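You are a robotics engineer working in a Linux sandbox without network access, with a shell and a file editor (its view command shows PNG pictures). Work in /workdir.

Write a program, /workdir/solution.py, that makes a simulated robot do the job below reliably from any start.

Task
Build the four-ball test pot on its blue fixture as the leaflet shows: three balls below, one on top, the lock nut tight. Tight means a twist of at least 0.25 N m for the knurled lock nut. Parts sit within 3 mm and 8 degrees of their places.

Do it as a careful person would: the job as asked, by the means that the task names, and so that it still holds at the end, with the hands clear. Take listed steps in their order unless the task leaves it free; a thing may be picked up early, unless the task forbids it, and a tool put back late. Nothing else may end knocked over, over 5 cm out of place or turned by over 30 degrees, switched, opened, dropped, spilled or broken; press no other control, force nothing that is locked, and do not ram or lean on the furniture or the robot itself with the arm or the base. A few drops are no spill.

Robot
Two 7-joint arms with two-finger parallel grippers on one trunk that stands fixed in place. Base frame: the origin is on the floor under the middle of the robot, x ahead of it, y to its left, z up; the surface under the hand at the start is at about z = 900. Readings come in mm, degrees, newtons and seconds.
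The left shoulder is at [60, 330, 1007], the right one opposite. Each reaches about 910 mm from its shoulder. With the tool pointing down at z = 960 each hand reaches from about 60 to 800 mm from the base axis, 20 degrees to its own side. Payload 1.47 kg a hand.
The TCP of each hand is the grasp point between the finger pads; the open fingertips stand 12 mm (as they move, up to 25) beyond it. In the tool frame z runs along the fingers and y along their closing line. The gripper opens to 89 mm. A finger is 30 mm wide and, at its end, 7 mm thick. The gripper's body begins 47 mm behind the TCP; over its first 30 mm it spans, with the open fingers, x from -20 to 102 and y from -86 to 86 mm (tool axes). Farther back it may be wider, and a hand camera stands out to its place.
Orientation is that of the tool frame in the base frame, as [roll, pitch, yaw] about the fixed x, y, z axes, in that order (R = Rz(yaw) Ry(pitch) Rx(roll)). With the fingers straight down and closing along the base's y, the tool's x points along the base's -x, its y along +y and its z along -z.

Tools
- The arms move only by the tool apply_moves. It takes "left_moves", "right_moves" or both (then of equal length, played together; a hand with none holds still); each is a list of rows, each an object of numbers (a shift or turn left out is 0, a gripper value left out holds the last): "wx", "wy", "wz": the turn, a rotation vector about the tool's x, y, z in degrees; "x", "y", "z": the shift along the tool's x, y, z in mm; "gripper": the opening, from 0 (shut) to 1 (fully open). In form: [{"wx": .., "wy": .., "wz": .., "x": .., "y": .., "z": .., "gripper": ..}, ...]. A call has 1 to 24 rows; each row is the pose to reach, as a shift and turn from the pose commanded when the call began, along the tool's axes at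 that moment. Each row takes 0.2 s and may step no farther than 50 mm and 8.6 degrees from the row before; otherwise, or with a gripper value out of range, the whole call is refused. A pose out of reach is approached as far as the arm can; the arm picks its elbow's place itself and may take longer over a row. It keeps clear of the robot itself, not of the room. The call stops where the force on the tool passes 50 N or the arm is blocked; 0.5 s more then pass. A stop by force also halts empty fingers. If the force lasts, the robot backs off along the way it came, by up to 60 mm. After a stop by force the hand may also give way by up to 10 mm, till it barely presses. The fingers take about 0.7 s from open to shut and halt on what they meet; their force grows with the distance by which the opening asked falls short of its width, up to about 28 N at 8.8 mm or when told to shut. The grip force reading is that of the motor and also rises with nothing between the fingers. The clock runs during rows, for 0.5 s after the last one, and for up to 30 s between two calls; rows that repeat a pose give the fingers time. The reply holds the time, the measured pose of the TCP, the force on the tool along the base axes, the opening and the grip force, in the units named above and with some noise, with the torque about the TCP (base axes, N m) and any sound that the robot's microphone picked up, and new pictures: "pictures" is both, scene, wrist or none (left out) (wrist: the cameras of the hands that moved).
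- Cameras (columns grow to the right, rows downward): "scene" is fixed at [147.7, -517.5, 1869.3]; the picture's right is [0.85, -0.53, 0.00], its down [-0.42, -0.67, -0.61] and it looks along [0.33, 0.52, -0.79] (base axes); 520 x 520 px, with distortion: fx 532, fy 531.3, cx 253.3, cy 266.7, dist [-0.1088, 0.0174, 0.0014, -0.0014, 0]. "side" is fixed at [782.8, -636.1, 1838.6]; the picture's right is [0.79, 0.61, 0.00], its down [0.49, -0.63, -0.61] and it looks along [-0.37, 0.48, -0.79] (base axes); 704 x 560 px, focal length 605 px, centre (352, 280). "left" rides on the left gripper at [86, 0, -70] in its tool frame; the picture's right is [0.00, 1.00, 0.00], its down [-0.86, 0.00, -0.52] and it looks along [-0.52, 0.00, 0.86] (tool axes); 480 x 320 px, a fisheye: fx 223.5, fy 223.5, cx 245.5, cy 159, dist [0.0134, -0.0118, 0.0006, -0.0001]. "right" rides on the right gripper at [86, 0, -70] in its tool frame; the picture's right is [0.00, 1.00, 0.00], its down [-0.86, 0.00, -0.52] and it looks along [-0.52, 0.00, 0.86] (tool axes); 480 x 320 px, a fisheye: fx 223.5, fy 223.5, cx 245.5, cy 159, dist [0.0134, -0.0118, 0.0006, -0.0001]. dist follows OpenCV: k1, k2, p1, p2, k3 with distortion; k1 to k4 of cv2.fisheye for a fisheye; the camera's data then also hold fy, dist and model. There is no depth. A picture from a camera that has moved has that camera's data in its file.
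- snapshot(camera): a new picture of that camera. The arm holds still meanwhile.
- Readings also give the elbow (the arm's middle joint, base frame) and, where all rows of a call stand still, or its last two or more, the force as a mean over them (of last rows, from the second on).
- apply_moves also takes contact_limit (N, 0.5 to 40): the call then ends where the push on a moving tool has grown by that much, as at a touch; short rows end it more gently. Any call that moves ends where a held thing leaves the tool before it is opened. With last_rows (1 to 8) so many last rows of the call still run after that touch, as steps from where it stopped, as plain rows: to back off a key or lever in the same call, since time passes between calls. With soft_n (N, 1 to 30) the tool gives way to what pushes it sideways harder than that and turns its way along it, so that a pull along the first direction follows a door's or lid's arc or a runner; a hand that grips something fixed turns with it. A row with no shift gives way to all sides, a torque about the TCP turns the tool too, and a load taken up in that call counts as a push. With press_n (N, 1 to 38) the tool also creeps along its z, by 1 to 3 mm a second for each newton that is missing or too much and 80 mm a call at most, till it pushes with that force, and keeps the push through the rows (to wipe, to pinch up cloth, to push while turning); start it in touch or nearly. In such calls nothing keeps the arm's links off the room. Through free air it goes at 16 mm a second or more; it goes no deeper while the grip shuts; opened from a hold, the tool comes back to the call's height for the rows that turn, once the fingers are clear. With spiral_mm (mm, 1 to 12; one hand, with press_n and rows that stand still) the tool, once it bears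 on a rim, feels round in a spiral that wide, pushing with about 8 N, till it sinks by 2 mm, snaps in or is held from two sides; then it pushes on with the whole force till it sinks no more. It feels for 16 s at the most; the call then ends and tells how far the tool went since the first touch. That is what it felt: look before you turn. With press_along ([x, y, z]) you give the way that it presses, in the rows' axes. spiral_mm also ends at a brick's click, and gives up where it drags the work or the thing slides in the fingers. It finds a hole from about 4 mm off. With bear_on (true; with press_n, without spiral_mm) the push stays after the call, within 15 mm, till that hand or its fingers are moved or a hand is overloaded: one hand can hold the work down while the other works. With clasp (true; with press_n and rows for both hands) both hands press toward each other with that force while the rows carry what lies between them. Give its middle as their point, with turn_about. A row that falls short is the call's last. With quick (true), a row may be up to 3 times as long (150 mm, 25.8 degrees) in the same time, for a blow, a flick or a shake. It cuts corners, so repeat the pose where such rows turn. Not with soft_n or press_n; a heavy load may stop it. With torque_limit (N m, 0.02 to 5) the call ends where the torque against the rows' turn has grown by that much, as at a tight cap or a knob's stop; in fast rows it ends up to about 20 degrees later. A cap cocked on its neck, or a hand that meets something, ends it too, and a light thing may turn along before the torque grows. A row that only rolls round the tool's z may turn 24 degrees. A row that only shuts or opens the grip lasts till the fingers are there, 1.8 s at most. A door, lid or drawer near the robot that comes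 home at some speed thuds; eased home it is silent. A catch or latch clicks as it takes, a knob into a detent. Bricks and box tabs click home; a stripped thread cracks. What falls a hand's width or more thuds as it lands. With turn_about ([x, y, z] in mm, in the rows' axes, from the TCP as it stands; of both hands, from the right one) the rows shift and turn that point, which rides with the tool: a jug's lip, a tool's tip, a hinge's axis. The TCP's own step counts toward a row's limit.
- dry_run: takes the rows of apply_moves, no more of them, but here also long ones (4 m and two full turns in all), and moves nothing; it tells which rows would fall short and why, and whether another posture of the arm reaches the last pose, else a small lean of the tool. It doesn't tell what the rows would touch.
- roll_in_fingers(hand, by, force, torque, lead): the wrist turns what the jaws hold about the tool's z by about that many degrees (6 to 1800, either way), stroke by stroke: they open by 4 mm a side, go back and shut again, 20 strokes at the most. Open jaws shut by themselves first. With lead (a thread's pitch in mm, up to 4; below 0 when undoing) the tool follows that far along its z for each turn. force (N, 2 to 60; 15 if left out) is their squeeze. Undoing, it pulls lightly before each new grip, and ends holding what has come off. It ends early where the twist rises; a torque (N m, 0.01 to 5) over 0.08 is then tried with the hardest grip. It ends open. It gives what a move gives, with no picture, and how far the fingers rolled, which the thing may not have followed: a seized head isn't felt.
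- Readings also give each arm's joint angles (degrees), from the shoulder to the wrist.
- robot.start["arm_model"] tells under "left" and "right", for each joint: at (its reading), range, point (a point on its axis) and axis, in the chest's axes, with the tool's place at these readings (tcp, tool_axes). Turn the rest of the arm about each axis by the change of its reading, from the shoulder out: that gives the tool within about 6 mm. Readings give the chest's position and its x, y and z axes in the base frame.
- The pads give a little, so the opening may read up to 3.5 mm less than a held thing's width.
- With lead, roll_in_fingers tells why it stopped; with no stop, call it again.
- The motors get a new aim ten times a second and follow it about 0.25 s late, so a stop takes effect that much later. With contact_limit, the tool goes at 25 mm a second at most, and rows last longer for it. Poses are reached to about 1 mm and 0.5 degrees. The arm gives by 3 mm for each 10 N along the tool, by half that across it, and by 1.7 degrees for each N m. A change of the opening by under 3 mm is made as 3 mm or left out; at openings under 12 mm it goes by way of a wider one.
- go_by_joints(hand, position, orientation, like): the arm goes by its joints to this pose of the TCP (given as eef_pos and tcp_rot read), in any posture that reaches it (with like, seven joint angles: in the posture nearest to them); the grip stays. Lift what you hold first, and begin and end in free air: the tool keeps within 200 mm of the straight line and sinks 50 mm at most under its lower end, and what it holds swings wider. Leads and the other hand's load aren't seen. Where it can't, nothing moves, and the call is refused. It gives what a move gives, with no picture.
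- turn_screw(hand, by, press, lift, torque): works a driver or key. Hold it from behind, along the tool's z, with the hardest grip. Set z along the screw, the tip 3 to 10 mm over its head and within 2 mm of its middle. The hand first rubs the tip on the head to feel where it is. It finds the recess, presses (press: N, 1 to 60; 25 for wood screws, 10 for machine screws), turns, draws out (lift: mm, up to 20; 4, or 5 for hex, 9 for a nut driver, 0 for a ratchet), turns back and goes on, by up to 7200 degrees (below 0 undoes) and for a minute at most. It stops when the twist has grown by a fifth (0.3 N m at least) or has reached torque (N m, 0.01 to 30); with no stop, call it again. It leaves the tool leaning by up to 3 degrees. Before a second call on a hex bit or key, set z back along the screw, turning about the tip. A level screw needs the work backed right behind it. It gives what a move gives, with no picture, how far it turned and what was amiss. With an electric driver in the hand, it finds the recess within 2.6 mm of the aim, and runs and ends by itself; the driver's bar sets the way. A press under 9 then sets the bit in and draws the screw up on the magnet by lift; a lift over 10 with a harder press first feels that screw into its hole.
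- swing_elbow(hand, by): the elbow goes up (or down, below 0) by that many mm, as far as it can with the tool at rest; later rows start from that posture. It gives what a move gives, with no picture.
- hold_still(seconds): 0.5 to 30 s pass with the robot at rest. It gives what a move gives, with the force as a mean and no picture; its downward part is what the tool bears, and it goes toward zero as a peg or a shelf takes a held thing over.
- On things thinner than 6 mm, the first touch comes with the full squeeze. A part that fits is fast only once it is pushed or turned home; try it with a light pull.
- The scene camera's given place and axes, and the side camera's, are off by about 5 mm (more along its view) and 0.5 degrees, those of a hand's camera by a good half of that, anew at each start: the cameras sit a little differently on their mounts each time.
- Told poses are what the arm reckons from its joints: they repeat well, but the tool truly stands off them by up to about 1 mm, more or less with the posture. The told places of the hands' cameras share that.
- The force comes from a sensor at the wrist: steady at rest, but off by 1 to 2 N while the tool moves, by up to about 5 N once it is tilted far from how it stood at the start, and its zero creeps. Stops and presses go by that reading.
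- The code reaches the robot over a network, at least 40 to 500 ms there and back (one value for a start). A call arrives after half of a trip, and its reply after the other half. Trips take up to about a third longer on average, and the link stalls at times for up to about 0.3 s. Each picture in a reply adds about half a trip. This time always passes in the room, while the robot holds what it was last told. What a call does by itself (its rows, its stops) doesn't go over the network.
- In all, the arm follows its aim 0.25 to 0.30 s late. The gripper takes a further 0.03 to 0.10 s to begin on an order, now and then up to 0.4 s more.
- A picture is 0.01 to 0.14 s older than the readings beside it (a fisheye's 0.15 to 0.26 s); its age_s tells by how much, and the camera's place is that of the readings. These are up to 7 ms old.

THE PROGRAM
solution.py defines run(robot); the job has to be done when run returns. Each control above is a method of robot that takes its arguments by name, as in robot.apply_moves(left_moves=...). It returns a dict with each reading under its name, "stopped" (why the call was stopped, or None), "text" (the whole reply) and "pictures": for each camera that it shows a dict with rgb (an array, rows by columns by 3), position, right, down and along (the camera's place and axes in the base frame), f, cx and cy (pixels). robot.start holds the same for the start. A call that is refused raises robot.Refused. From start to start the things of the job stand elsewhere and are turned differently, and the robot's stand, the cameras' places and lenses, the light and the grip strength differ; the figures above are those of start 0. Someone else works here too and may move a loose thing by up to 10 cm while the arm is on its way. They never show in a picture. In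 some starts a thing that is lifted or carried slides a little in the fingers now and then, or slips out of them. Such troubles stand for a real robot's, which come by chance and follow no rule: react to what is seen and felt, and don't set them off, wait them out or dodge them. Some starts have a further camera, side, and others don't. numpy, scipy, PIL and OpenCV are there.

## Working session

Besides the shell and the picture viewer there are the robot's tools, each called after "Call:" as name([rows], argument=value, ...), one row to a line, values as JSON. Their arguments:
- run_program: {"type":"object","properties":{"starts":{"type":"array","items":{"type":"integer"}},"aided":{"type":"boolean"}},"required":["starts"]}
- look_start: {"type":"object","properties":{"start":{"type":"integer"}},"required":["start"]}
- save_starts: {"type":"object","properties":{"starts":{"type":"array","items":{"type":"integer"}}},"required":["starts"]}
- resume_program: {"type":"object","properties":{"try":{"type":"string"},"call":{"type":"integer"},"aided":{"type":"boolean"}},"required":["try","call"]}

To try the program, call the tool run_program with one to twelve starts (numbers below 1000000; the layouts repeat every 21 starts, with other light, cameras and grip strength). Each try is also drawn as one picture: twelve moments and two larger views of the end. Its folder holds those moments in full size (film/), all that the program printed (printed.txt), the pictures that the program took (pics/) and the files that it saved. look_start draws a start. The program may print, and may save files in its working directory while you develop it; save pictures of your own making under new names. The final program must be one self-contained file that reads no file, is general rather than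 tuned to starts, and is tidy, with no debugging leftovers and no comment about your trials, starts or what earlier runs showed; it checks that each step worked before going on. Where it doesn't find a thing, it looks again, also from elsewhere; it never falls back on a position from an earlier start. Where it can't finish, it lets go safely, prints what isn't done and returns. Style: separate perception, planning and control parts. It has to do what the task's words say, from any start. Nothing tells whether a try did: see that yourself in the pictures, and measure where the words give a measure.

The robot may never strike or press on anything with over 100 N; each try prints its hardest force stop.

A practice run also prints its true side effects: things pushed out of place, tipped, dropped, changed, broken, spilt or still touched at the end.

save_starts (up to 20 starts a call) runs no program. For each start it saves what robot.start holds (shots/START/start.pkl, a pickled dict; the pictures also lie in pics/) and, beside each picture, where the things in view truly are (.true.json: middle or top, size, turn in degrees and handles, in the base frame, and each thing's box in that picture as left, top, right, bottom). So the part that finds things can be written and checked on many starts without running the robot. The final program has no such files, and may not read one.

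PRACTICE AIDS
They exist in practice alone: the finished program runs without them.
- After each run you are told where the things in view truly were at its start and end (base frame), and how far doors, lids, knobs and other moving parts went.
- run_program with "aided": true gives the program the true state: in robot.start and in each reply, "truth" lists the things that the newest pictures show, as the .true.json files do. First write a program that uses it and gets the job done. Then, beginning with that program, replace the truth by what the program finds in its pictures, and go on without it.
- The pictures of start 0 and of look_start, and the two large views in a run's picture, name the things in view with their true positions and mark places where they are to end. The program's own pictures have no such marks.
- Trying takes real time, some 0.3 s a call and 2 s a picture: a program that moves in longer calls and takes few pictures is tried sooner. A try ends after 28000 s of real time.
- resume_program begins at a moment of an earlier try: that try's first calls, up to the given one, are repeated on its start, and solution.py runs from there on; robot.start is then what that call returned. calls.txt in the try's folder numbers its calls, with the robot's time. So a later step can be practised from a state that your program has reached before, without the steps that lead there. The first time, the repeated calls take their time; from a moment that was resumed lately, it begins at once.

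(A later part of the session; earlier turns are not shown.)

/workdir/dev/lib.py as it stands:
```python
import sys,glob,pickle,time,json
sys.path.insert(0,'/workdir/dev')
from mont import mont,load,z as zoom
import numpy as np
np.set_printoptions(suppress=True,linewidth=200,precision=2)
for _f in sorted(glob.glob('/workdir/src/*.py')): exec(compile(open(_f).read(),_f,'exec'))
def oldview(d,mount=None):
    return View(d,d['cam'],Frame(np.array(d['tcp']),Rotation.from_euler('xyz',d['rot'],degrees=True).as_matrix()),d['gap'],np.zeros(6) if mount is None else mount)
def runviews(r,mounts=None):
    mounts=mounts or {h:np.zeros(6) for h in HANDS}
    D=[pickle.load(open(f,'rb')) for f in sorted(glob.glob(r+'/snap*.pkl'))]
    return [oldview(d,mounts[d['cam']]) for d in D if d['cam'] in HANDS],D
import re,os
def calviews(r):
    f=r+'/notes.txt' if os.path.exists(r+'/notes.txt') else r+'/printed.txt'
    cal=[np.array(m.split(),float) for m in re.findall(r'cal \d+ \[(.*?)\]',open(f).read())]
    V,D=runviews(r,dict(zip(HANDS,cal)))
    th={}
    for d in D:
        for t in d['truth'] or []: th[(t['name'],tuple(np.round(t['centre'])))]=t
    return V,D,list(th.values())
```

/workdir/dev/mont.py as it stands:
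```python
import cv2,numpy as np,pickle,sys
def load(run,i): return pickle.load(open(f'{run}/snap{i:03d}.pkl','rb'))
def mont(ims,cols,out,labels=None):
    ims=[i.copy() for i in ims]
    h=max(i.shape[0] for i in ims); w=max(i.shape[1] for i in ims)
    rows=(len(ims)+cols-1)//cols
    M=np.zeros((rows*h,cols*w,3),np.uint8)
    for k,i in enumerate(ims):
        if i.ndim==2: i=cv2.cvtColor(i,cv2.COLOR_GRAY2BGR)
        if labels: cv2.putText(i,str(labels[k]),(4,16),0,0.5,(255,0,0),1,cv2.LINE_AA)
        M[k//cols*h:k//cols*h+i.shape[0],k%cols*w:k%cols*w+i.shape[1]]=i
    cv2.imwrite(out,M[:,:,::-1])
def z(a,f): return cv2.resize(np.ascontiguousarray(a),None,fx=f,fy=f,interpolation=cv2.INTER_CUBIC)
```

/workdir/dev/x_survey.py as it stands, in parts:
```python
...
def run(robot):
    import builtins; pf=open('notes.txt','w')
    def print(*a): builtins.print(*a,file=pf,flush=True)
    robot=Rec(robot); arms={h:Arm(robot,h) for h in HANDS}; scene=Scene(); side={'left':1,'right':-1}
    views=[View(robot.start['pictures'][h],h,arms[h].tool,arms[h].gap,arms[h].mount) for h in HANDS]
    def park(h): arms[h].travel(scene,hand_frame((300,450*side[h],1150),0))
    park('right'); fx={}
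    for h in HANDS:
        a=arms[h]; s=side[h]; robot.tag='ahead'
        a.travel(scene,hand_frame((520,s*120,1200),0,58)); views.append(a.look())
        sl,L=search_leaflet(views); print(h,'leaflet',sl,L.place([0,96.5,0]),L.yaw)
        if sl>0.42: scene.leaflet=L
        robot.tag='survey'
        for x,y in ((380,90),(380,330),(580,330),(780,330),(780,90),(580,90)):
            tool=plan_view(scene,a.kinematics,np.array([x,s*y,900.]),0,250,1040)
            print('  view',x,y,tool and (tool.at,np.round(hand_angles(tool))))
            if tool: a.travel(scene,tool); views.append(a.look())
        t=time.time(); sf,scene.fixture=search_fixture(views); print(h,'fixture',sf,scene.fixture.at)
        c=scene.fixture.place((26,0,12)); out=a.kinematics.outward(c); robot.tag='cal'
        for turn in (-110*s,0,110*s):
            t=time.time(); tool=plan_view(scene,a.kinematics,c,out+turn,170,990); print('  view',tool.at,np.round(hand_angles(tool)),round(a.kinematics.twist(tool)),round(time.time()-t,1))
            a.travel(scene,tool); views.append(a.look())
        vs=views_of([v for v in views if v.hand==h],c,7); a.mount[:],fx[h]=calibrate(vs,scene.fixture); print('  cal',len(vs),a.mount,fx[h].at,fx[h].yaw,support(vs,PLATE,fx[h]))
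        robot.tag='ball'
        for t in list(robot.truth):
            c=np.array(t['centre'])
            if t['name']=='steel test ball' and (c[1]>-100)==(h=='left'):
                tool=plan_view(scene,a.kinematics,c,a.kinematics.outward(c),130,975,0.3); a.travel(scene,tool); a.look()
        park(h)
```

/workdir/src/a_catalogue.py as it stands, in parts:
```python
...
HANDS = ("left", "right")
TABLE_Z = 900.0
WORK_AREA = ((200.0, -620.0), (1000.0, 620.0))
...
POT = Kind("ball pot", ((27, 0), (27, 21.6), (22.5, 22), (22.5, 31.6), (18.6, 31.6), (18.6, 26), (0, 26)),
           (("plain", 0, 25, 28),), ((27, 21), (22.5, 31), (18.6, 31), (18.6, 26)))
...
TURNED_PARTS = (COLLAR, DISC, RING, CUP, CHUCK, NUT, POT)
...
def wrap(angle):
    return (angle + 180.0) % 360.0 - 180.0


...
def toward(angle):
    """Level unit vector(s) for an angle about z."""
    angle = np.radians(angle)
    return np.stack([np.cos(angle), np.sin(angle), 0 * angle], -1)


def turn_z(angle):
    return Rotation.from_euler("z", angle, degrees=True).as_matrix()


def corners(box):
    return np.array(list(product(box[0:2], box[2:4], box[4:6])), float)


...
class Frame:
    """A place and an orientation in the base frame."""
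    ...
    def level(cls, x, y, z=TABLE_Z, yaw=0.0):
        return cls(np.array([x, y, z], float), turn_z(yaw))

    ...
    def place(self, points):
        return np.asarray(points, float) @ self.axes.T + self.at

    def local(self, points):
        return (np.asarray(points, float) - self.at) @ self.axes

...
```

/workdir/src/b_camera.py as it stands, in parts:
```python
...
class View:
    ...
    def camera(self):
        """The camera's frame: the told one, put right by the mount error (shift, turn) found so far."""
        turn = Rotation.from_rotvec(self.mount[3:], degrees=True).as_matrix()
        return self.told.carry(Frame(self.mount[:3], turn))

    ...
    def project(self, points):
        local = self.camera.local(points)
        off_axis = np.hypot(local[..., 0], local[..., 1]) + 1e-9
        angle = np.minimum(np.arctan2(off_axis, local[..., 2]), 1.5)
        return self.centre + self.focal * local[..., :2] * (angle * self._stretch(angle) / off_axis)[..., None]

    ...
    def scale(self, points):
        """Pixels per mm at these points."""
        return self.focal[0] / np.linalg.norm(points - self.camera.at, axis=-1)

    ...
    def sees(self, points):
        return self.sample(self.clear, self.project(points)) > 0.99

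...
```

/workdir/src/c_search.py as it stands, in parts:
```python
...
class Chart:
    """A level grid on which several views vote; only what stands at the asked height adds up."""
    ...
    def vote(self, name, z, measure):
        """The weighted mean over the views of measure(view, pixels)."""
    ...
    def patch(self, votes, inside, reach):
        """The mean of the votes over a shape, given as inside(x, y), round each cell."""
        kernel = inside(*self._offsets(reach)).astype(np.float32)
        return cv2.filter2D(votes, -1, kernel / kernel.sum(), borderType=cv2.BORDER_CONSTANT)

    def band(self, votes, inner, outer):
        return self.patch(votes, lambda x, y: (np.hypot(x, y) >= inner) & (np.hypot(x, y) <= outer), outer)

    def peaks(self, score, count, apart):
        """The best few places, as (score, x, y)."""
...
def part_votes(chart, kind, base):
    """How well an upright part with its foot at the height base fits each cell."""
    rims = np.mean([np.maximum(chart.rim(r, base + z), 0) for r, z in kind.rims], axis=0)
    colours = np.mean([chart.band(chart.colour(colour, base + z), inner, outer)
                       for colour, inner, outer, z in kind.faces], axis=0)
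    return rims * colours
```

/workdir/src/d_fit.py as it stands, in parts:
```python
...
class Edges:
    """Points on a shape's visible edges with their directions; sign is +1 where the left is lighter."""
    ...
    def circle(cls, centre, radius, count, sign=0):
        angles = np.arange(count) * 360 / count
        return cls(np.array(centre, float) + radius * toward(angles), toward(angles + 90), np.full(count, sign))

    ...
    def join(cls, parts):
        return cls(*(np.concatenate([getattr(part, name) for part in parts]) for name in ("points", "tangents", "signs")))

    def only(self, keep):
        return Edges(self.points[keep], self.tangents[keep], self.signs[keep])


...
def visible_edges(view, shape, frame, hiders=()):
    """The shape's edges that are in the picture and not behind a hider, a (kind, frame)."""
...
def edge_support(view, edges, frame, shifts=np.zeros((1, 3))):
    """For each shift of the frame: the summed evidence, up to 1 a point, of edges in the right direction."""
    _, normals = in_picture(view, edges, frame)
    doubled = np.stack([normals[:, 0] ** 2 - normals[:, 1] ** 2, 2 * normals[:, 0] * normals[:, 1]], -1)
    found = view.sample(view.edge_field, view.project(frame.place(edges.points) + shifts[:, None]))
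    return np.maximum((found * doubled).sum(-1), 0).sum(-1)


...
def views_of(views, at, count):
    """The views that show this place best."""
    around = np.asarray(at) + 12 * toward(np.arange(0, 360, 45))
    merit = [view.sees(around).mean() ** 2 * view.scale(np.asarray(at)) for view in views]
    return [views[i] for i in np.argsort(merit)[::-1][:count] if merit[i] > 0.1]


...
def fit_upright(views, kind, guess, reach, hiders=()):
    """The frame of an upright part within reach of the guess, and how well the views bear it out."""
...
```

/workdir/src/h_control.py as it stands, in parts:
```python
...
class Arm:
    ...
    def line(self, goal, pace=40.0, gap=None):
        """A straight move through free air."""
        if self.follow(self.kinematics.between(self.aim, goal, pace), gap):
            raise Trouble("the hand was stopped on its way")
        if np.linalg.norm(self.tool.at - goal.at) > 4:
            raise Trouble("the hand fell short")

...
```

```bash
cd /workdir; for r in runs/010_start*; do echo $r $(grep -E "leaflet|cal " $r/notes.txt | sed 's/  */ /g' | awk '{if($2=="leaflet") printf "L %.2f %s %s %s | ", $3,$4,$5,$NF; else print $0}' | sed 's/\(\.[0-9][0-9]\)[0-9]*/\1/g' | tr '\n' ' '); done; python3 - <<'E'
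import sys; sys.path.insert(0,'dev')
from lib import *
for r in sorted(glob.glob('runs/010*')):
    D=[pickle.load(open(f,'rb')) for f in sorted(glob.glob(r+'/snap00[0-3].pkl'))]
    print(r[-2:],{(tuple(t['centre'][:2]),t['yaw']) for d in D for t in d['truth'] if t['name']=='leaflet' and t['centre'][1]<500},end=' ')
E
```

```text
runs/010_start22 L 0.66 [910.26 83.73 -86.0 | cal 7 [ 0.71 -0.11 0.39 -0.08 -0.12 -0.05] [589.96 19.93 900.01] -90.13 [0.66] L 0.70 [910.37 82.05 -87.0 | cal 7 [ 1.33 -1.02 -0.08 -0.11 0.25 0.08] [590.21 20.31 900.01] -90.08 [0.71]
runs/010_start23 L 0.63 [865.37 -57.05 -92.99 | cal 6 [ 0.31 -1.72 -1.74 0.09 0.22 0.09] [590.64 -79.52 899.99] -90.04 [0.7] L 0.67 [868.26 -61.73 -94.0 | cal 7 [-1.27 -1.05 3.6 -0.02 0.03 -0.15] [590.82 -80.09 900.03] -90.13 [0.71]
runs/010_start24 L 0.65 [880.49 -53.32 -88.99 | cal 6 [ 0.24 -0.23 0.98 -0.04 0.08 -0.06] [590.95 -79.43 900.01] -89.87 [0.68] L 0.65 [880.49 -47.32 -88.99 | cal 7 [ 0.86 0.14 3.67 -0.04 0.01 -0.18] [590.09 -78.12 900.02] -90.07 [0.72]
runs/010_start25 L 0.57 [ 994.21 -75.0 | cal 6 [-2.78 0.25 2.19 -0.05 0.01 0.14] [689.97 -80.84 900.02] -90.11 [0.59] L 0.63 [ 993.28 -73.0 | cal 7 [-0.38 -2.18 -2.79 -0.32 0.06 -0.47] [690.09 -78.74 900.07] -89.82 [0.57]
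runs/010_start26 L 0.67 [910.49 129.32 -90.99 | cal 6 [ 0.89 1.18 -0.07 0.11 -0.04 -0.23] [639.78 -29.42 899.99] -90.06 [0.66] L 0.70 [910.44 124.63 -91.99 | cal 7 [-0.55 1.17 1.13 0.08 0.24 -0.37] [639.2 -29.7 899.98] -89.88 [0.67]
runs/010_start27 L 0.66 [871.49 105.68 -88.99 | cal 7 [ 0.71 0.41 -3.96 -0.17 0.14 0.02] [589.84 70.03 899.97] -90.11 [0.71] L 0.68 [871.49 102.32 -90.99 | cal 6 [ 2.18 1.6 -1.95 -0.02 0.24 0.01] [590.18 68.85 899.97] -90.06 [0.7]
runs/010_start28 L 0.66 [881.03 182.71 -77.0 | cal 7 [-1.49 -1.48 2.45 0.03 0.12 0.12] [589.96 70.31 900.02] -90.18 [0.68] L 0.68 [881.39 187.06 -78.0 | cal 5 [-0.43 3.09 -0.05 -0.22 -0.4 -0.2 ] [589.29 71.25 899.99] -89.94 [0.68]
runs/010_start29 L 0.66 [874.13 193.41 -85.0 | cal 7 [-0.65 1.73 -1.45 -0.39 0.07 0.04] [590.12 120.59 900. ] -90.08 [0.6] L 0.68 [868.13 193.41 -85.0 | cal 6 [ 1.42 -0.74 -8.87 -0.23 -0.04 -0.07] [589.82 120.27 899.93] -89.92 [0.68]
runs/010_start30 L 0.62 [856.49 309.68 -88.99 | cal 7 [-0.57 0.42 -2.92 0.19 0.19 -0.13] [589.58 170.49 899.95] -90.08 [0.73] L 0.63 [856.5 308. -89.99 | cal 6 [ 2.15 0.85 -3.48 0.02 0.03 -0.12] [590. 169.11 899.98] -90.14 [0.72]
runs/010_start31 L 0.64 [916.37 25.05 -87.0 | cal 7 [ 0.57 3.21 0.37 0.09 0.13 -0.01] [590.31 20.38 899.97] -90.13 [0.72] L 0.69 [913.37 22.05 -87.0 | cal 7 [ 0.75 0.66 -0.7 -0.01 0.02 0.01] [589.89 19.03 900. ] -90.15 [0.72]
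runs/010_start33 L 0.66 [864.78 235.76 -83.0 | cal 7 [ 0.1 2.52 -1.75 -0.29 0.14 0.18] [589.9 119.94 899.98] -90.14 [0.72] L 0.67 [858.97 234.09 -84.0 | cal 5 [-0.49 2.72 -0.17 -0.06 0.19 0.07] [589.64 119.21 899.99] -90.05 [0.7]
runs/010_start34 L 0.65 [894.03 150.76 -80.0 | cal 6 [ 0.74 2.27 -4.1 0.04 0.14 0.06] [639.77 -29.96 899.96] -90.02 [0.71] L 0.70 [894.56 147.43 -82.0 | cal 7 [ 1.55 -1.43 4.73 0.08 0.09 0.12] [640.69 -32.14 900.07] -90.09 [0.68]
22 {((905.0, 89.0), -87.0)} 23 {((865.0, -57.0), -96.0)} 24 {((876.0, -44.0), -90.0)} 25 set() 26 {((909.0, 131.0), -94.0)} 27 {((870.0, 106.0), -92.0)} 28 {((880.0, 186.0), -80.0)} 29 {((866.0, 195.0), -86.0)} 30 {((856.0, 311.0), -91.0)} 31 {((909.0, 28.0), -89.0)} 33 {((858.0, 234.0), -85.0)} 34 {((892.0, 151.0), -83.0)} 
```

```bash
cd /workdir; cat > dev/t_ball.py <<'E'
from lib import *
def sector_contrast(chart,view,pixels):
    light=cv2.remap(view.light,pixels,None,cv2.INTER_LINEAR)
    middle=chart.band(light,0,4.5)
    gains=[]
    for a in range(0,360,60):
        c,s,_=toward(a)
        around=chart.patch(light,lambda x,y:(np.hypot(x,y)>=7)&(np.hypot(x,y)<=10)&(c*x+s*y>0.8*np.hypot(x,y)),10)
        gains.append(np.clip((middle-around)/0.1,-1,1))
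    g=np.array(gains)
    fine=cv2.remap(view.fine,pixels,None,cv2.INTER_LINEAR)
    tex=chart.band(fine,0,4.5); out=chart.band(fine,9,13)
    return np.dstack([g.mean(0),g.min(0),np.clip((tex-out)/0.02,-1,1),np.clip(chart.band(light,0,4.5),-1,0.3)])
res=[]
for r in sys.argv[1:]:
    V,D,T=calviews(r); V=[v for v,d in zip(V,D) if d['tag']!='ball']
    for v in V:
        l=np.log(v.rgb.mean(-1)+8); v.fine=np.abs(cv2.GaussianBlur(l,(0,0),0.7)-cv2.GaussianBlur(l,(0,0),1.6))
    t0=time.time(); ch=Chart(V,*WORK_AREA,1.5)
    m=ch.vote('ball',906.35,lambda v,p:sector_contrast(ch,v,p))
    np.save(f'/tmp/ball_{r.split("/")[1]}.npy',m)
    balls=[np.array(t['centre']) for t in T if t['name']=='steel test ball']
    sc=(m[...,0]+m[...,1])/2
    out=[]
    for s,x,y in ch.peaks(sc,9,10):
        i,j=np.round((np.array([x,y])-ch.low)/ch.step).astype(int)
        d=min(np.hypot(b[0]-x,b[1]-y) for b in balls)
        near=min(T,key=lambda t:np.hypot(t['centre'][0]-x,t['centre'][1]-y))
        out.append(f"{'*' if d<4 else near['name'][-4:]}{s:.2f}/{m[i,j,2]:.1f}")
    print(r[-7:],len([b for b in balls if b[2]<910]),' '.join(out),round(time.time()-t0,1))
E
python3 dev/t_ball.py runs/009* runs/010*
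```

```text
_start0 3  cup0.80/0.9  nut0.78/0.8  nut0.77/0.9  nut0.72/0.9  cup0.71/0.8 ring0.71/0.8 flet0.47/-0.2 flet0.47/-0.3 *0.47/1.0 2.7
start11 4 ball0.88/1.0 disc0.84/0.8 huck0.84/0.8  cup0.84/0.8 huck0.83/0.9 huck0.82/0.9 ball0.58/0.8 flet0.53/-0.6 *0.53/1.0 2.5
start17 4 head0.86/0.7 disc0.79/0.9  cup0.77/0.9  cup0.75/0.9 head0.75/-0.1 oard0.73/0.7  pot0.69/0.8  cup0.62/0.9 head0.59/-0.4 2.1
_start4 3 ball0.83/0.9 ring0.82/0.9 ball0.78/1.0 ball0.77/1.0 ball0.76/0.6 flet0.74/-0.7 head0.74/-0.6 head0.72/-0.6 head0.70/0.3 2.5
start22 4 head0.92/0.4 head0.88/-0.6 ball0.87/0.9 ball0.87/0.8 ball0.84/0.9 ball0.82/0.9 ball0.76/0.9  nut0.75/0.9 ring0.72/-0.9 2.2
start23 4 huck0.86/0.9 head0.85/0.1 ball0.85/1.0 huck0.83/0.9 head0.81/-0.4 ball0.78/0.9 *0.73/1.0 head0.73/0.8 head0.71/0.6 2.6
start24 3 head0.83/0.5 head0.83/-0.5 ball0.79/1.0 ball0.76/0.9 head0.72/1.0 flet0.72/-0.7 *0.71/1.0 flet0.69/0.6 flet0.68/-0.9 2.7
start25 3 head0.84/0.7 ring0.81/0.9 head0.81/0.9 head0.79/0.2 head0.75/-0.2 ball0.74/0.9 ball0.74/0.8 ball0.71/0.9 *0.69/1.0 2.5
start26 3 head0.89/0.4 ball0.85/0.8 *0.84/1.0 head0.81/-0.2 ball0.77/0.9 flet0.76/0.9 head0.75/0.5 ball0.73/0.9 ball0.73/0.8 2.6
start27 3 ball0.87/0.9 huck0.86/0.9 ball0.86/0.8 ring0.85/0.8 huck0.80/0.9 huck0.78/0.8  nut0.59/-0.5 *0.48/1.0  nut0.48/-0.4 2.5
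start28 4 ball0.83/0.8 ball0.80/0.9 ball0.78/0.9  nut0.76/0.8 ball0.74/0.8 ball0.68/0.9 disc0.63/0.6 *0.59/1.0 *0.56/1.0 2.6
start29 4 ball0.82/0.9 ball0.78/0.9 ball0.76/1.0 flet0.71/0.8 ball0.67/1.0 ball0.63/0.9 flet0.62/0.6  cup0.52/0.7 ball0.51/-0.6 2.4
start30 4 ball0.87/1.0 huck0.87/0.7 huck0.83/0.9 flet0.78/-0.4 huck0.77/0.7 huck0.77/0.9  pot0.76/0.7 flet0.75/0.1 disc0.75/1.0 2.5
start31 4 head0.91/0.6 disc0.89/0.9 ball0.85/0.8  cup0.84/0.9 ball0.82/0.6 head0.75/0.2 ball0.73/0.9 ball0.73/0.9  cup0.71/-1.0 2.6
start33 4 disc0.81/0.8 flet0.78/0.7  pot0.75/0.9 *0.74/1.0 disc0.72/1.0 flet0.70/-0.9  cup0.68/0.4  cup0.62/0.6 huck0.62/0.8 2.6
start34 4 disc0.92/1.0 head0.88/0.1 head0.86/-0.4 ball0.84/0.9 ball0.79/0.9 head0.74/0.8 head0.74/-0.2 *0.72/1.0  cup0.72/0.9 2.5
```

```bash
cd /workdir; cat dev/t_search.py; cat > dev/t_parts.py <<'E'
from lib import *
NAMES={'thrust disc':'bronze thrust disc','ball pot':'steel ball pot','ball cup':'black ball cup','clamp ring':'brass clamp ring','lock nut':'knurled lock nut','splash collar':'green splash collar','ball chuck':'black ball chuck'}
def truexy(T,kind):
    t=[t for t in T if t['name']==NAMES[kind.name]][0]; c=np.array(t['centre'][:2])
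    return (c-32.5*toward(t['yaw'])[:2] if kind is POT else c),t['yaw']
if __name__=='__main__':
  for r in sys.argv[1:]:
    V,D,T=calviews(r); V=[v for v,d in zip(V,D) if d['tag']!='ball']
    t0=time.time(); ch=Chart(V,*WORK_AREA,1.5); out=[]
    for kind in TURNED_PARTS:
        c,yaw=truexy(T,kind); row=[]
        for s,x,y in ch.peaks(part_votes(ch,kind,TABLE_Z),3,15):
            g=Frame.level(x,y); f,sup=fit_upright(views_of(V,g.at+(0,0,kind.height/2),4),kind,g,2.5)
            d=np.linalg.norm(f.at[:2]-c)
            row.append((d<5,s,sup,d,wrap(f.yaw-yaw)))
        tr=[x for x in row if x[0]]; fa=max([x for x in row if not x[0]],key=lambda x:x[1]*x[2])
        out.append(f"{kind.name[-4:]} "+(f"{tr[0][1]:.2f},{tr[0][2]:.2f} d{tr[0][3]:.1f}"+(f" y{tr[0][4]:.0f}" if kind is POT else '') if tr else 'MISS')+f"|{fa[1]:.2f},{fa[2]:.2f}")
    print(r[-2:],'; '.join(out),round(time.time()-t0))
E
(python3 dev/t_parts.py runs/009* runs/010_start2[2-5] > /tmp/a.txt &  python3 dev/t_parts.py runs/010_start2[6-9] runs/010_start3* > /tmp/b.txt; wait); cat /tmp/a.txt /tmp/b.txt
```

```text
exec(open('/workdir/dev/lib.py').read())
NAMES={'disc':DISC,'pot':POT,'cup':CUP,'ring':RING,'nut':NUT,'collar':COLLAR,'chuck':CHUCK}
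for r in sys.argv[1:]:
    V,D=runviews(r); T={}
    for d in D:
        for t in d['truth']:
            if t['name']!='leaflet' or t['centre'][1]<500: T[t['name'].split()[-1]]=t
    t0=time.time(); s,F=search_fixture(V); s2,B=search_board(V); s3,L=search_leaflet(V)
    print(r,'fix',round(s,2),F.at,round(F.yaw),'board',round(s2,2),B.at[:2]-T['board']['centre'][:2],round(B.yaw),'leaf',round(s3,2),L.place([0,96.5,0]),round(L.yaw),T.get('leaflet',{}).get('centre'),round(time.time()-t0,1))
    for v in V: v.hide(L.place(leaflet_corners()))
    t0=time.time(); ch=Chart(V,*WORK_AREA,1.5); o=''
    for n,k in NAMES.items():
        P=ch.peaks(part_votes(ch,k,900),2,25); c=np.array(T[n]['centre'][:2])
        if n=='pot': c=c-32.5*toward(T[n]['yaw'])[:2]
        o+=f" {n} {P[0][0]:.2f}/{P[1][0]:.2f} e{np.linalg.norm(P[0][1:]-c):.0f};"
    print('  ',o,round(time.time()-t0,1))
t0 llar 0.40,0.49 d0.5|0.05,0.26; disc 0.52,0.65 d0.9|0.16,0.39; ring 0.64,0.66 d1.0|0.13,0.35;  cup 0.39,0.59 d1.5|0.13,0.30; huck 0.21,0.47 d0.5|0.10,0.20;  nut 0.42,0.51 d0.7|0.15,0.26;  pot 0.33,0.41 d1.6 y-3|0.17,0.21 8
11 llar 0.45,0.56 d0.6|0.07,0.25; disc 0.55,0.55 d0.5|0.15,0.36; ring 0.62,0.65 d1.7|0.12,0.31;  cup 0.37,0.56 d1.1|0.11,0.32; huck 0.25,0.47 d0.6|0.15,0.23;  nut 0.43,0.44 d1.2|0.09,0.17;  pot 0.32,0.38 d1.2 y-4|0.20,0.23 7
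17 llar 0.50,0.62 d0.4|0.08,0.22; disc 0.54,0.63 d0.4|0.16,0.44; ring 0.59,0.68 d0.9|0.13,0.30;  cup 0.48,0.51 d0.4|0.12,0.20; huck 0.28,0.52 d0.9|0.21,0.28;  nut 0.39,0.48 d0.5|0.11,0.22;  pot 0.31,0.41 d0.7 y3|0.17,0.20 6
t4 llar 0.45,0.58 d1.3|0.09,0.24; disc 0.51,0.64 d0.8|0.18,0.40; ring 0.52,0.60 d1.2|0.13,0.34;  cup 0.48,0.52 d1.4|0.13,0.18; huck 0.25,0.47 d1.8|0.10,0.12;  nut 0.38,0.49 d1.7|0.11,0.17;  pot 0.30,0.34 d0.9 y-1|0.16,0.19 7
22 llar 0.57,0.59 d0.7|0.09,0.27; disc 0.60,0.62 d0.8|0.16,0.40; ring 0.60,0.64 d0.7|0.14,0.29;  cup 0.55,0.49 d0.6|0.10,0.31; huck 0.26,0.54 d0.4|0.13,0.21;  nut 0.45,0.50 d0.5|0.10,0.18;  pot 0.34,0.42 d1.1 y-5|0.18,0.23 7
23 llar 0.53,0.62 d0.8|0.10,0.24; disc 0.53,0.63 d0.4|0.16,0.41; ring 0.62,0.67 d1.0|0.14,0.30;  cup 0.42,0.51 d1.0|0.10,0.29; huck 0.27,0.52 d0.5|0.08,0.13;  nut 0.42,0.52 d0.3|0.10,0.15;  pot 0.34,0.36 d1.6 y5|0.20,0.22 7
24 llar 0.50,0.56 d1.5|0.07,0.24; disc 0.54,0.59 d1.4|0.20,0.43; ring 0.56,0.62 d0.7|0.13,0.29;  cup 0.33,0.55 d0.9|0.09,0.15; huck 0.26,0.49 d2.0|0.10,0.21;  nut 0.40,0.44 d1.9|0.11,0.17;  pot 0.34,0.38 d1.9 y1|0.20,0.20 7
25 llar 0.48,0.58 d1.8|0.08,0.24; disc 0.51,0.65 d1.5|0.17,0.39; ring 0.51,0.59 d1.8|0.13,0.32;  cup 0.46,0.49 d0.4|0.14,0.18; huck 0.29,0.51 d0.4|0.10,0.17;  nut 0.36,0.48 d0.4|0.11,0.17;  pot 0.27,0.36 d1.2 y-0|0.16,0.19 7
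26 llar 0.38,0.48 d0.5|0.08,0.24; disc 0.54,0.67 d1.0|0.17,0.41; ring 0.61,0.71 d1.1|0.14,0.36;  cup 0.43,0.53 d0.9|0.12,0.29; huck 0.21,0.44 d0.9|0.10,0.13;  nut 0.43,0.50 d0.3|0.12,0.18;  pot 0.30,0.36 d1.3 y-2|0.17,0.23 8
27 llar 0.52,0.60 d1.1|0.07,0.26; disc 0.52,0.52 d0.5|0.14,0.38; ring 0.51,0.56 d0.2|0.13,0.28;  cup 0.43,0.53 d0.8|0.14,0.31; huck 0.31,0.52 d1.1|0.12,0.18;  nut 0.45,0.47 d0.7|0.11,0.21;  pot 0.34,0.37 d0.6 y-3|0.20,0.19 7
28 llar 0.43,0.51 d1.0|0.07,0.28; disc 0.54,0.65 d0.9|0.20,0.42; ring 0.60,0.65 d0.6|0.14,0.30;  cup 0.46,0.48 d0.4|0.08,0.28; huck 0.22,0.45 d2.6|0.10,0.21;  nut 0.43,0.46 d1.3|0.09,0.22;  pot 0.28,0.37 d1.2 y-5|0.19,0.24 7
29 llar 0.53,0.62 d0.7|0.07,0.27; disc 0.43,0.55 d0.4|0.16,0.39; ring 0.54,0.66 d0.4|0.12,0.34;  cup 0.44,0.48 d0.5|0.11,0.24; huck 0.30,0.53 d0.8|0.15,0.24;  nut 0.40,0.51 d0.6|0.11,0.16;  pot 0.34,0.34 d1.3 y-1|0.16,0.19 7
30 llar 0.50,0.57 d0.7|0.06,0.25; disc 0.57,0.58 d0.3|0.16,0.40; ring 0.58,0.64 d1.0|0.16,0.31;  cup 0.42,0.54 d0.7|0.09,0.31; huck 0.26,0.50 d0.7|0.14,0.27;  nut 0.43,0.45 d1.1|0.09,0.21;  pot 0.33,0.34 d1.0 y5|0.18,0.22 7
31 llar 0.53,0.62 d0.7|0.09,0.28; disc 0.58,0.63 d0.7|0.16,0.39; ring 0.62,0.61 d0.4|0.16,0.34;  cup 0.51,0.44 d0.5|0.10,0.33; huck 0.23,0.48 d1.9|0.08,0.20;  nut 0.41,0.50 d1.2|0.13,0.21;  pot 0.37,0.40 d0.7 y-0|0.18,0.21 7
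33 llar 0.53,0.60 d0.9|0.09,0.23; disc 0.57,0.58 d0.7|0.18,0.42; ring 0.59,0.63 d1.1|0.12,0.28;  cup 0.54,0.49 d0.3|0.11,0.26; huck 0.28,0.53 d0.7|0.18,0.25;  nut 0.41,0.49 d0.5|0.09,0.26;  pot 0.35,0.41 d0.2 y0|0.16,0.20 7
34 llar 0.49,0.59 d2.3|0.08,0.24; disc 0.60,0.61 d0.4|0.16,0.39; ring 0.62,0.67 d2.4|0.14,0.32;  cup 0.47,0.43 d2.4|0.14,0.21; huck 0.20,0.46 d2.2|0.16,0.21;  nut 0.37,0.44 d1.9|0.12,0.17;  pot 0.29,0.40 d0.5 y1|0.14,0.26 7
```

```bash
cd /workdir; cat > dev/t_pot.py <<'E'
from lib import *
from t_parts import truexy
def overlay(v,edges_list,c,half=70,f=5):
    p=v.project(c); x0,y0=int(p[0])-half,int(p[1])-half
    im=cv2.copyMakeBorder(v.rgb.astype(np.uint8),200,200,200,200,0)[y0+200:y0+200+2*half,x0+200:x0+200+2*half]
    im=zoom(im,f)
    for pts,col in edges_list:
        for q in v.project(pts): cv2.circle(im,(int((q[0]-x0+0.5)*f*16),int((q[1]-y0+0.5)*f*16)),14,col,-1,cv2.LINE_AA,4)
    return im
if __name__=='__main__':
  ims=[]
  for r in ('runs/010_start22','runs/010_start23','runs/010_start28'):
    V,D,T=calviews(r); c,yaw=truexy(T,POT); g=Frame.level(*c,900,yaw)
    for v in views_of(V,g.place((40,0,13)),2):
        f,_=fit_upright([v],POT,g,2); f=Frame(f.at,g.axes)
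        ims.append(overlay(v,[(f.place(visible_edges(v,POT,f).points[::2]),(255,0,0))],g.place((35,0,13)),65,5))
  mont(ims,3,'v/pot.png')
E
python3 dev/t_pot.py
```

```text
(no output)
```

View /workdir/v/pot.png

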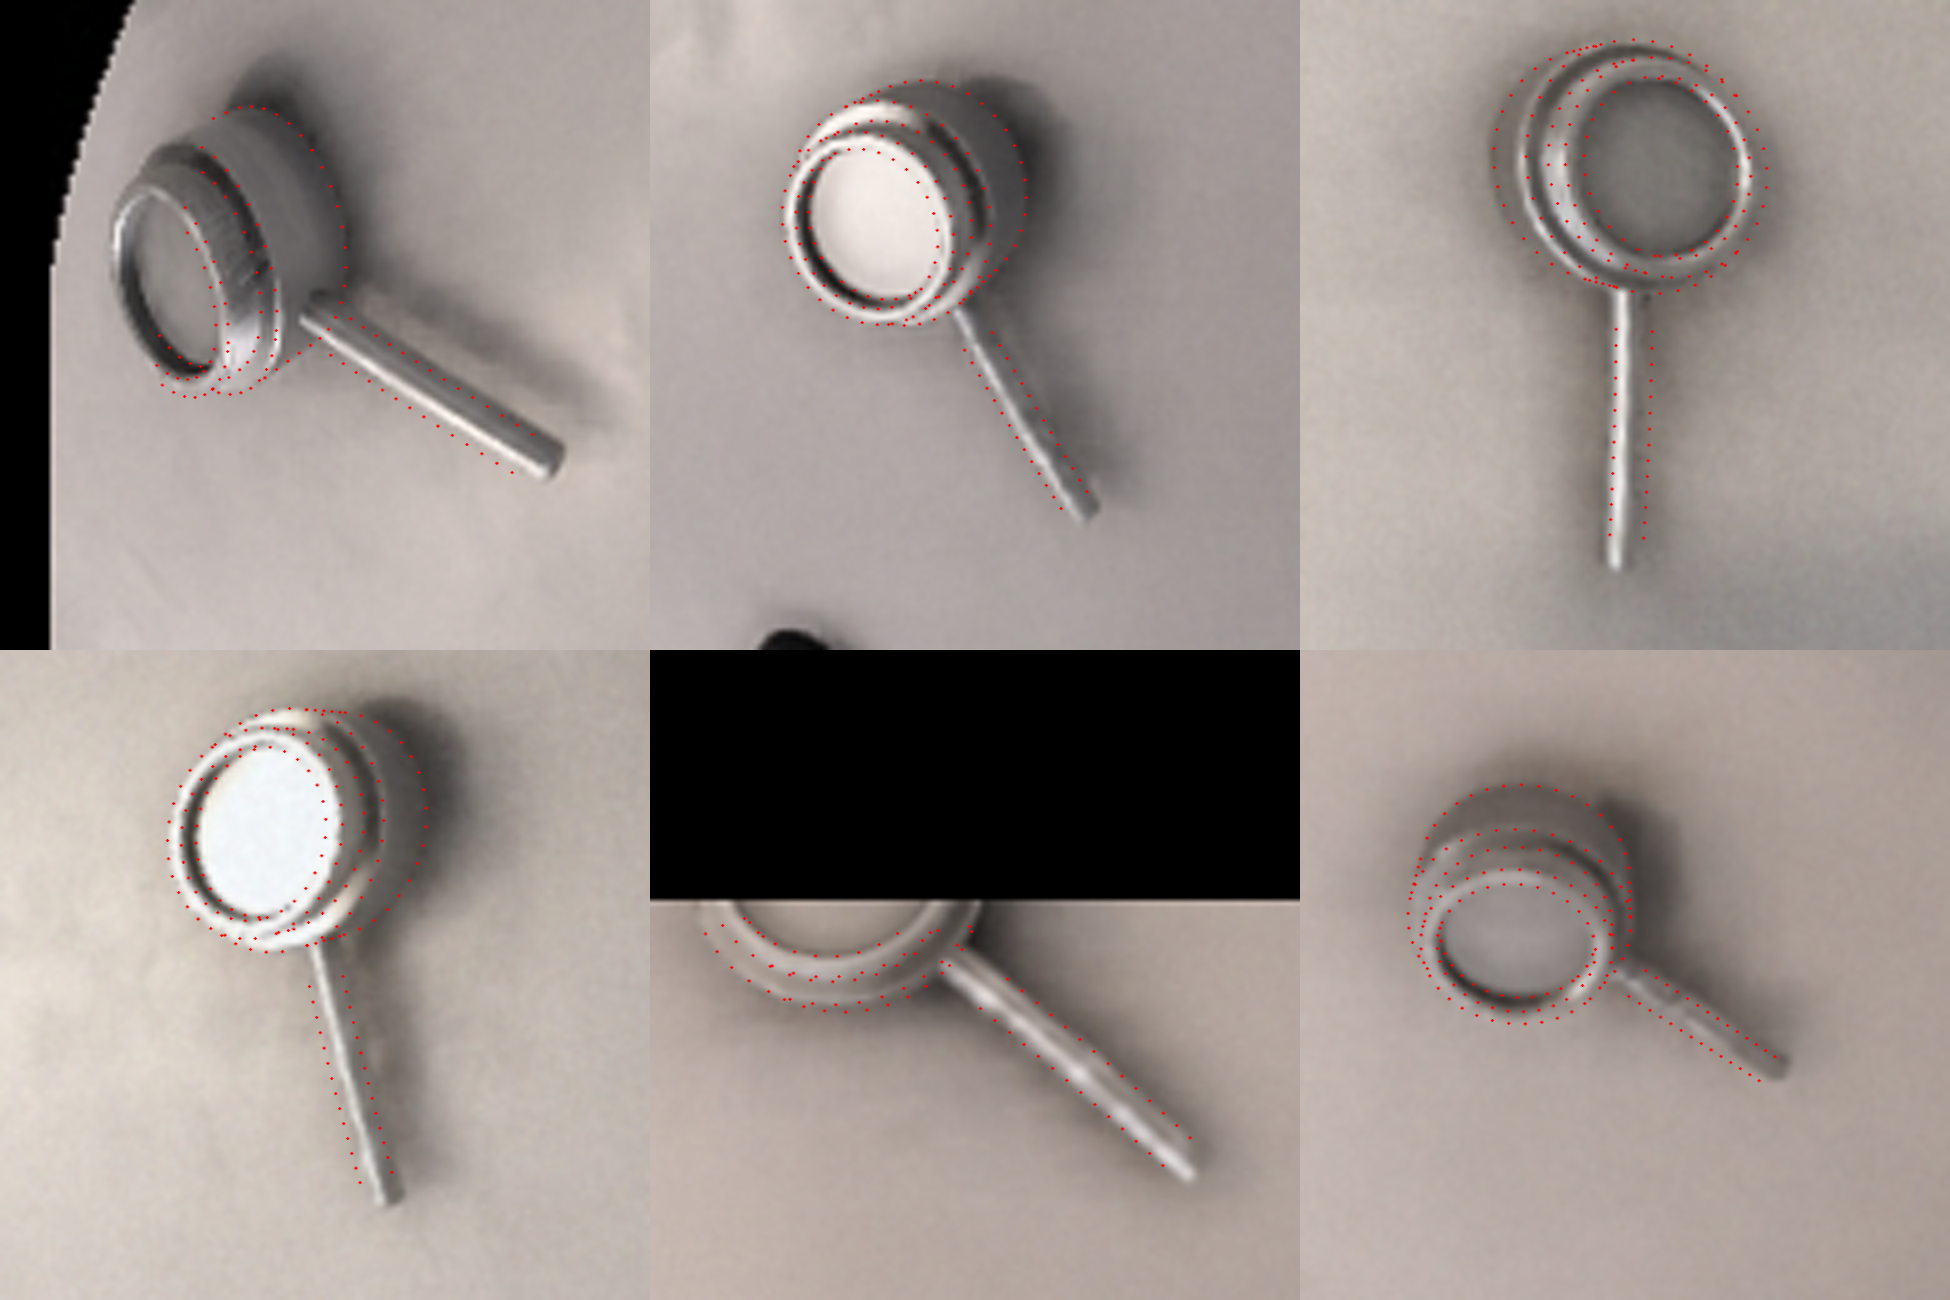

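```bash
cd /workdir; cat > dev/t_post.py <<'E'
from lib import *
from t_pot import overlay
def fixture_of(r,h):
    f=r+'/notes.txt'
    m=re.findall(r'cal \d+ \[.*?\] \[(.*?)\] (\S+)',open(f).read())[HANDS.index(h)]
    return Frame.level(*np.array(m[0].split(),float),float(m[1]))
def boxpts(b):
    c=corners(b); return np.vstack([np.linspace(p,q,8) for p in c for q in c if (p!=q).sum()==1])
if __name__=='__main__':
  ims=[]
  for r in ('runs/010_start30','runs/010_start33'):
    V,D,T=calviews(r)
    for v,d in zip(V,D):
        if d['tag']=='cal':
            F=fixture_of(r,v.hand)
            ims.append(overlay(v,[(F.place([(x,y,z) for x in (73,89) for y in (-15,15) for z in (12,46)]),(255,0,0))],F.place((81,0,28)),45,5))
  mont(ims,4,'v/post.png')
E
python3 dev/t_post.py
```

```text
(no output)
```

View /workdir/v/post.png

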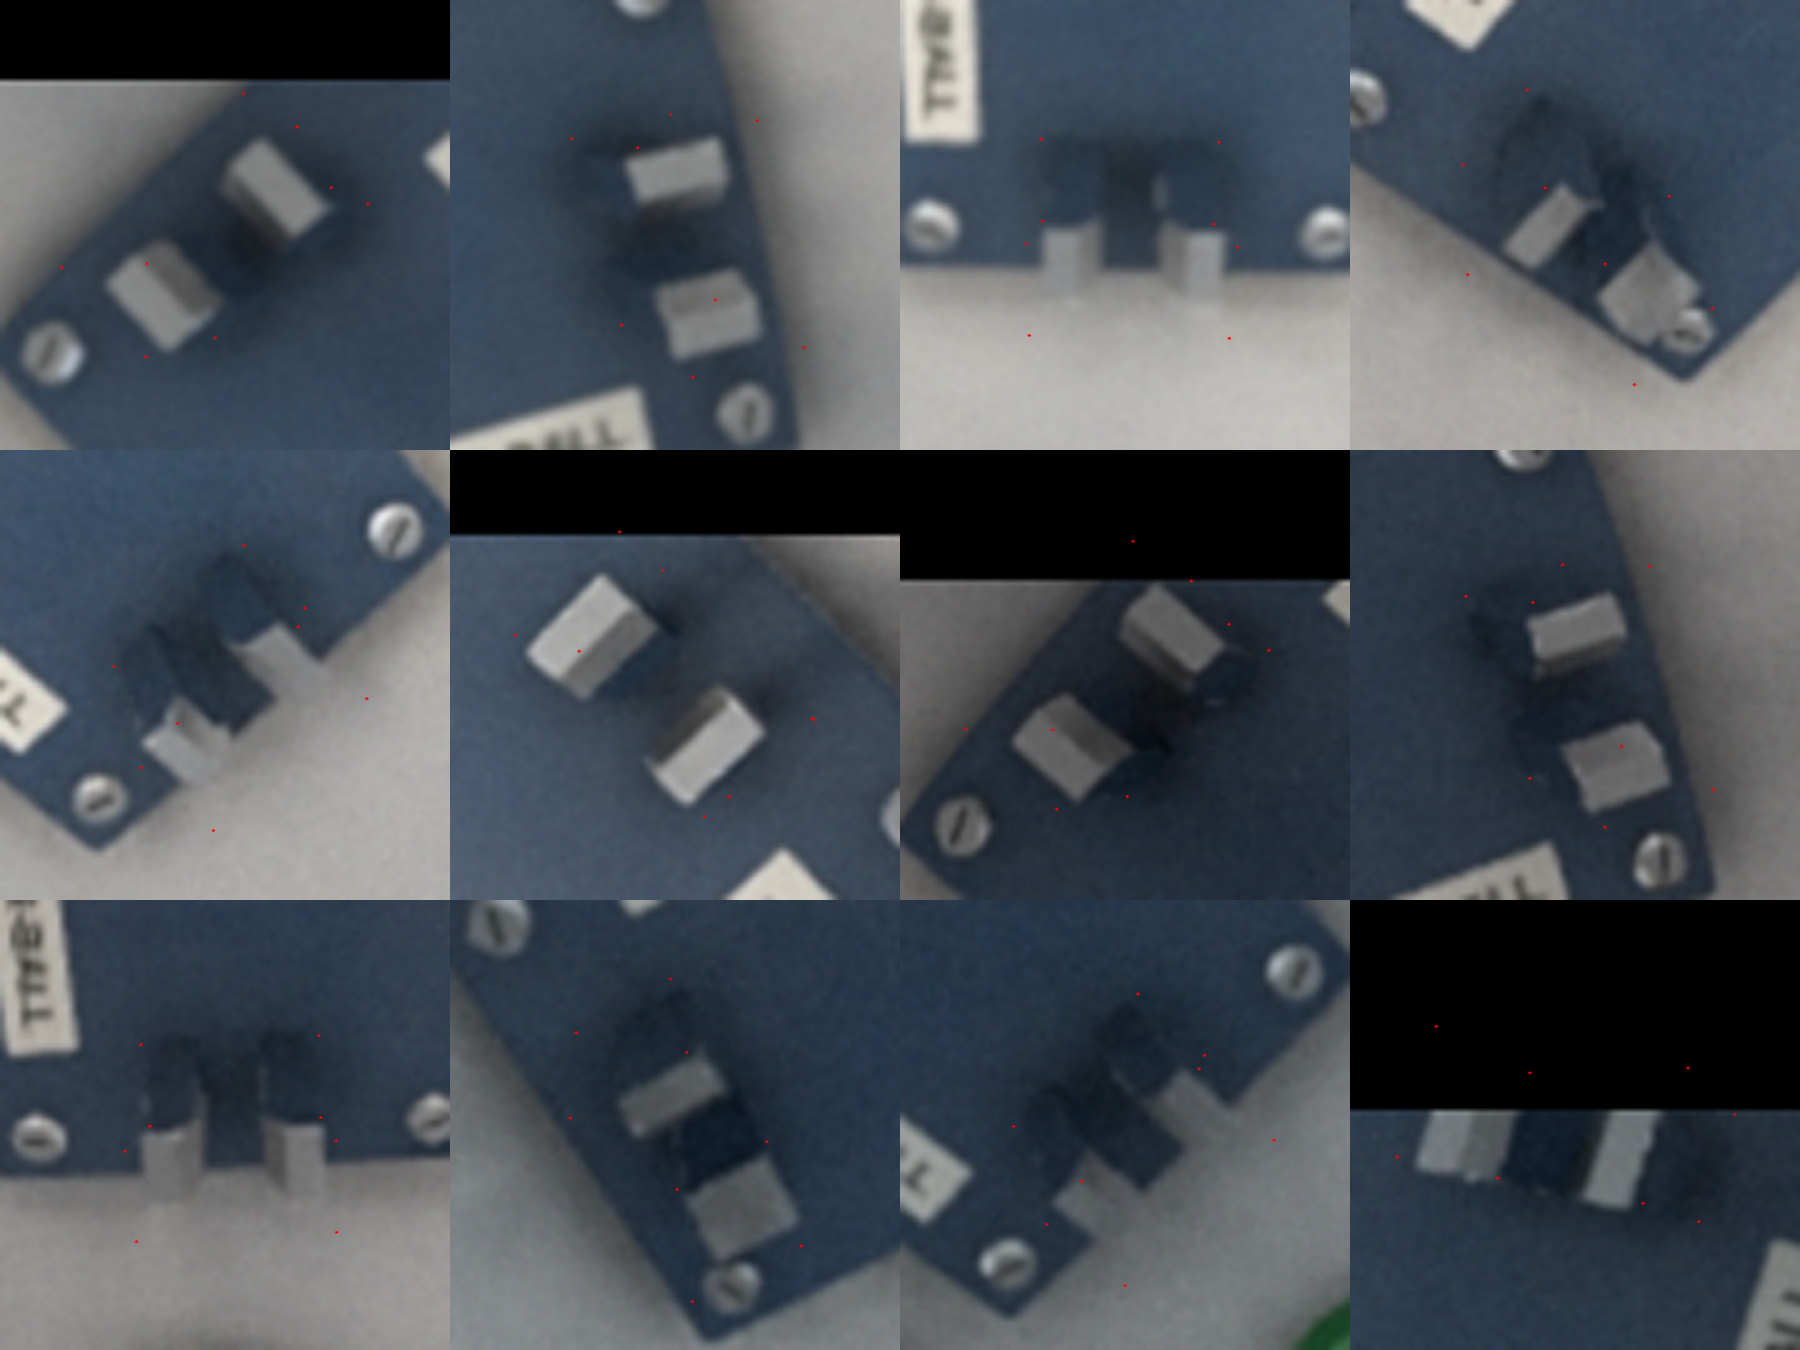

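```bash
cd /workdir; cat > dev/t_handle.py <<'E'
from lib import *
from t_parts import truexy
data=[]
for r in sorted(glob.glob('runs/009*')+glob.glob('runs/010*')):
    V,D,T=calviews(r); c,yaw=truexy(T,POT); g=Frame.level(*c,900,yaw)
    vs=views_of(V,g.place((50,0,13)),5); f,_=fit_upright(vs,POT,g,2); data.append((vs,Frame(f.at,g.axes)))
pickle.dump([([ (v.__dict__) for v in vs],f.at,f.axes) for vs,f in data],open('/tmp/handle.pkl','wb'))
for z in (9,10,11,12,13):
    row=[]
    for R in (3,3.5,4,4.5,5):
        tot=n=0
        for vs,f in data:
            for v in vs:
                side=np.cross((1,0,0),f.local(v.camera.at)-(60,0,z)); side*=R/np.linalg.norm(side)
                e=Edges.join([Edges.line((32,0,z)+s,(92,0,z)+s,16) for s in (side,-side)]); e=e.only(v.sees(f.place(e.points)))
                if len(e.points): w=v.scale(f.at)**2; tot+=w*edge_support(v,e,f)[0]; n+=w*len(e.points)
        row.append(tot/n)
    print(z,np.round(row,3))
# ribbon estimator
def ribbon(vs,f,z,half,offs):
    yaws=np.arange(-10,10.1,0.5); tot=np.zeros(len(yaws))
    for v in vs:
        for i,y in enumerate(yaws):
            p=Frame(f.at,f.axes@turn_z(y)); side=np.cross((1,0,0),p.local(v.camera.at)-(60,0,z)); side/=np.linalg.norm(side)
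            for o,w in offs:
                e=Edges.line((30,0,z)+o*side,(96,0,z)+o*side,20); e=e.only(v.sees(f.place(e.points)))
                if len(e.points): tot[i]+=w*v.scale(f.at)**2*edge_support(v,e,p)[0]
    return yaws[np.argmax(ndimage.gaussian_filter1d(tot,1.0))]
for name,offs in (('edges',[(-4,1),(4,1)]),('ribbon',[(o,1) for o in (-4,-3,-2,-1,0,1,2,3,4)]),('rib+',[(o,1) for o in (-4,-3,-2,-1,0,1,2,3,4)]+[(-4,2),(4,2),(-6,-1),(6,-1)])):
    e=np.array([ribbon(vs,f,11,4,offs) for vs,f in data]); print(name,e,e.std())
E
python3 dev/t_handle.py
```

```text
9 [0.36 0.34 0.3  0.25 0.22]
10 [0.36 0.33 0.29 0.27 0.23]
11 [0.37 0.34 0.3  0.26 0.22]
12 [0.38 0.36 0.3  0.24 0.2 ]
13 [0.37 0.35 0.31 0.25 0.2 ]
edges [-0.5 -3.5  3.   2.   1.5  1.5  4.5 -2.   1.   5.   0.5 -2.5 -4.5  0.5  2.5  3. ] 2.6634094690828145
ribbon [ 0.   1.  -0.5  1.   1.   0.5 -0.5 -0.5  1.   1.   0.5  1.   1.5 -0.5 -0.5  0.5] 0.6896273903348097
rib+ [-0.5  0.5 -0.5  1.5  1.   1.  -0.5 -1.   1.   1.5  0.5 -1.5  0.5  0.  -0.5  0.5] 0.8654614015078893
```

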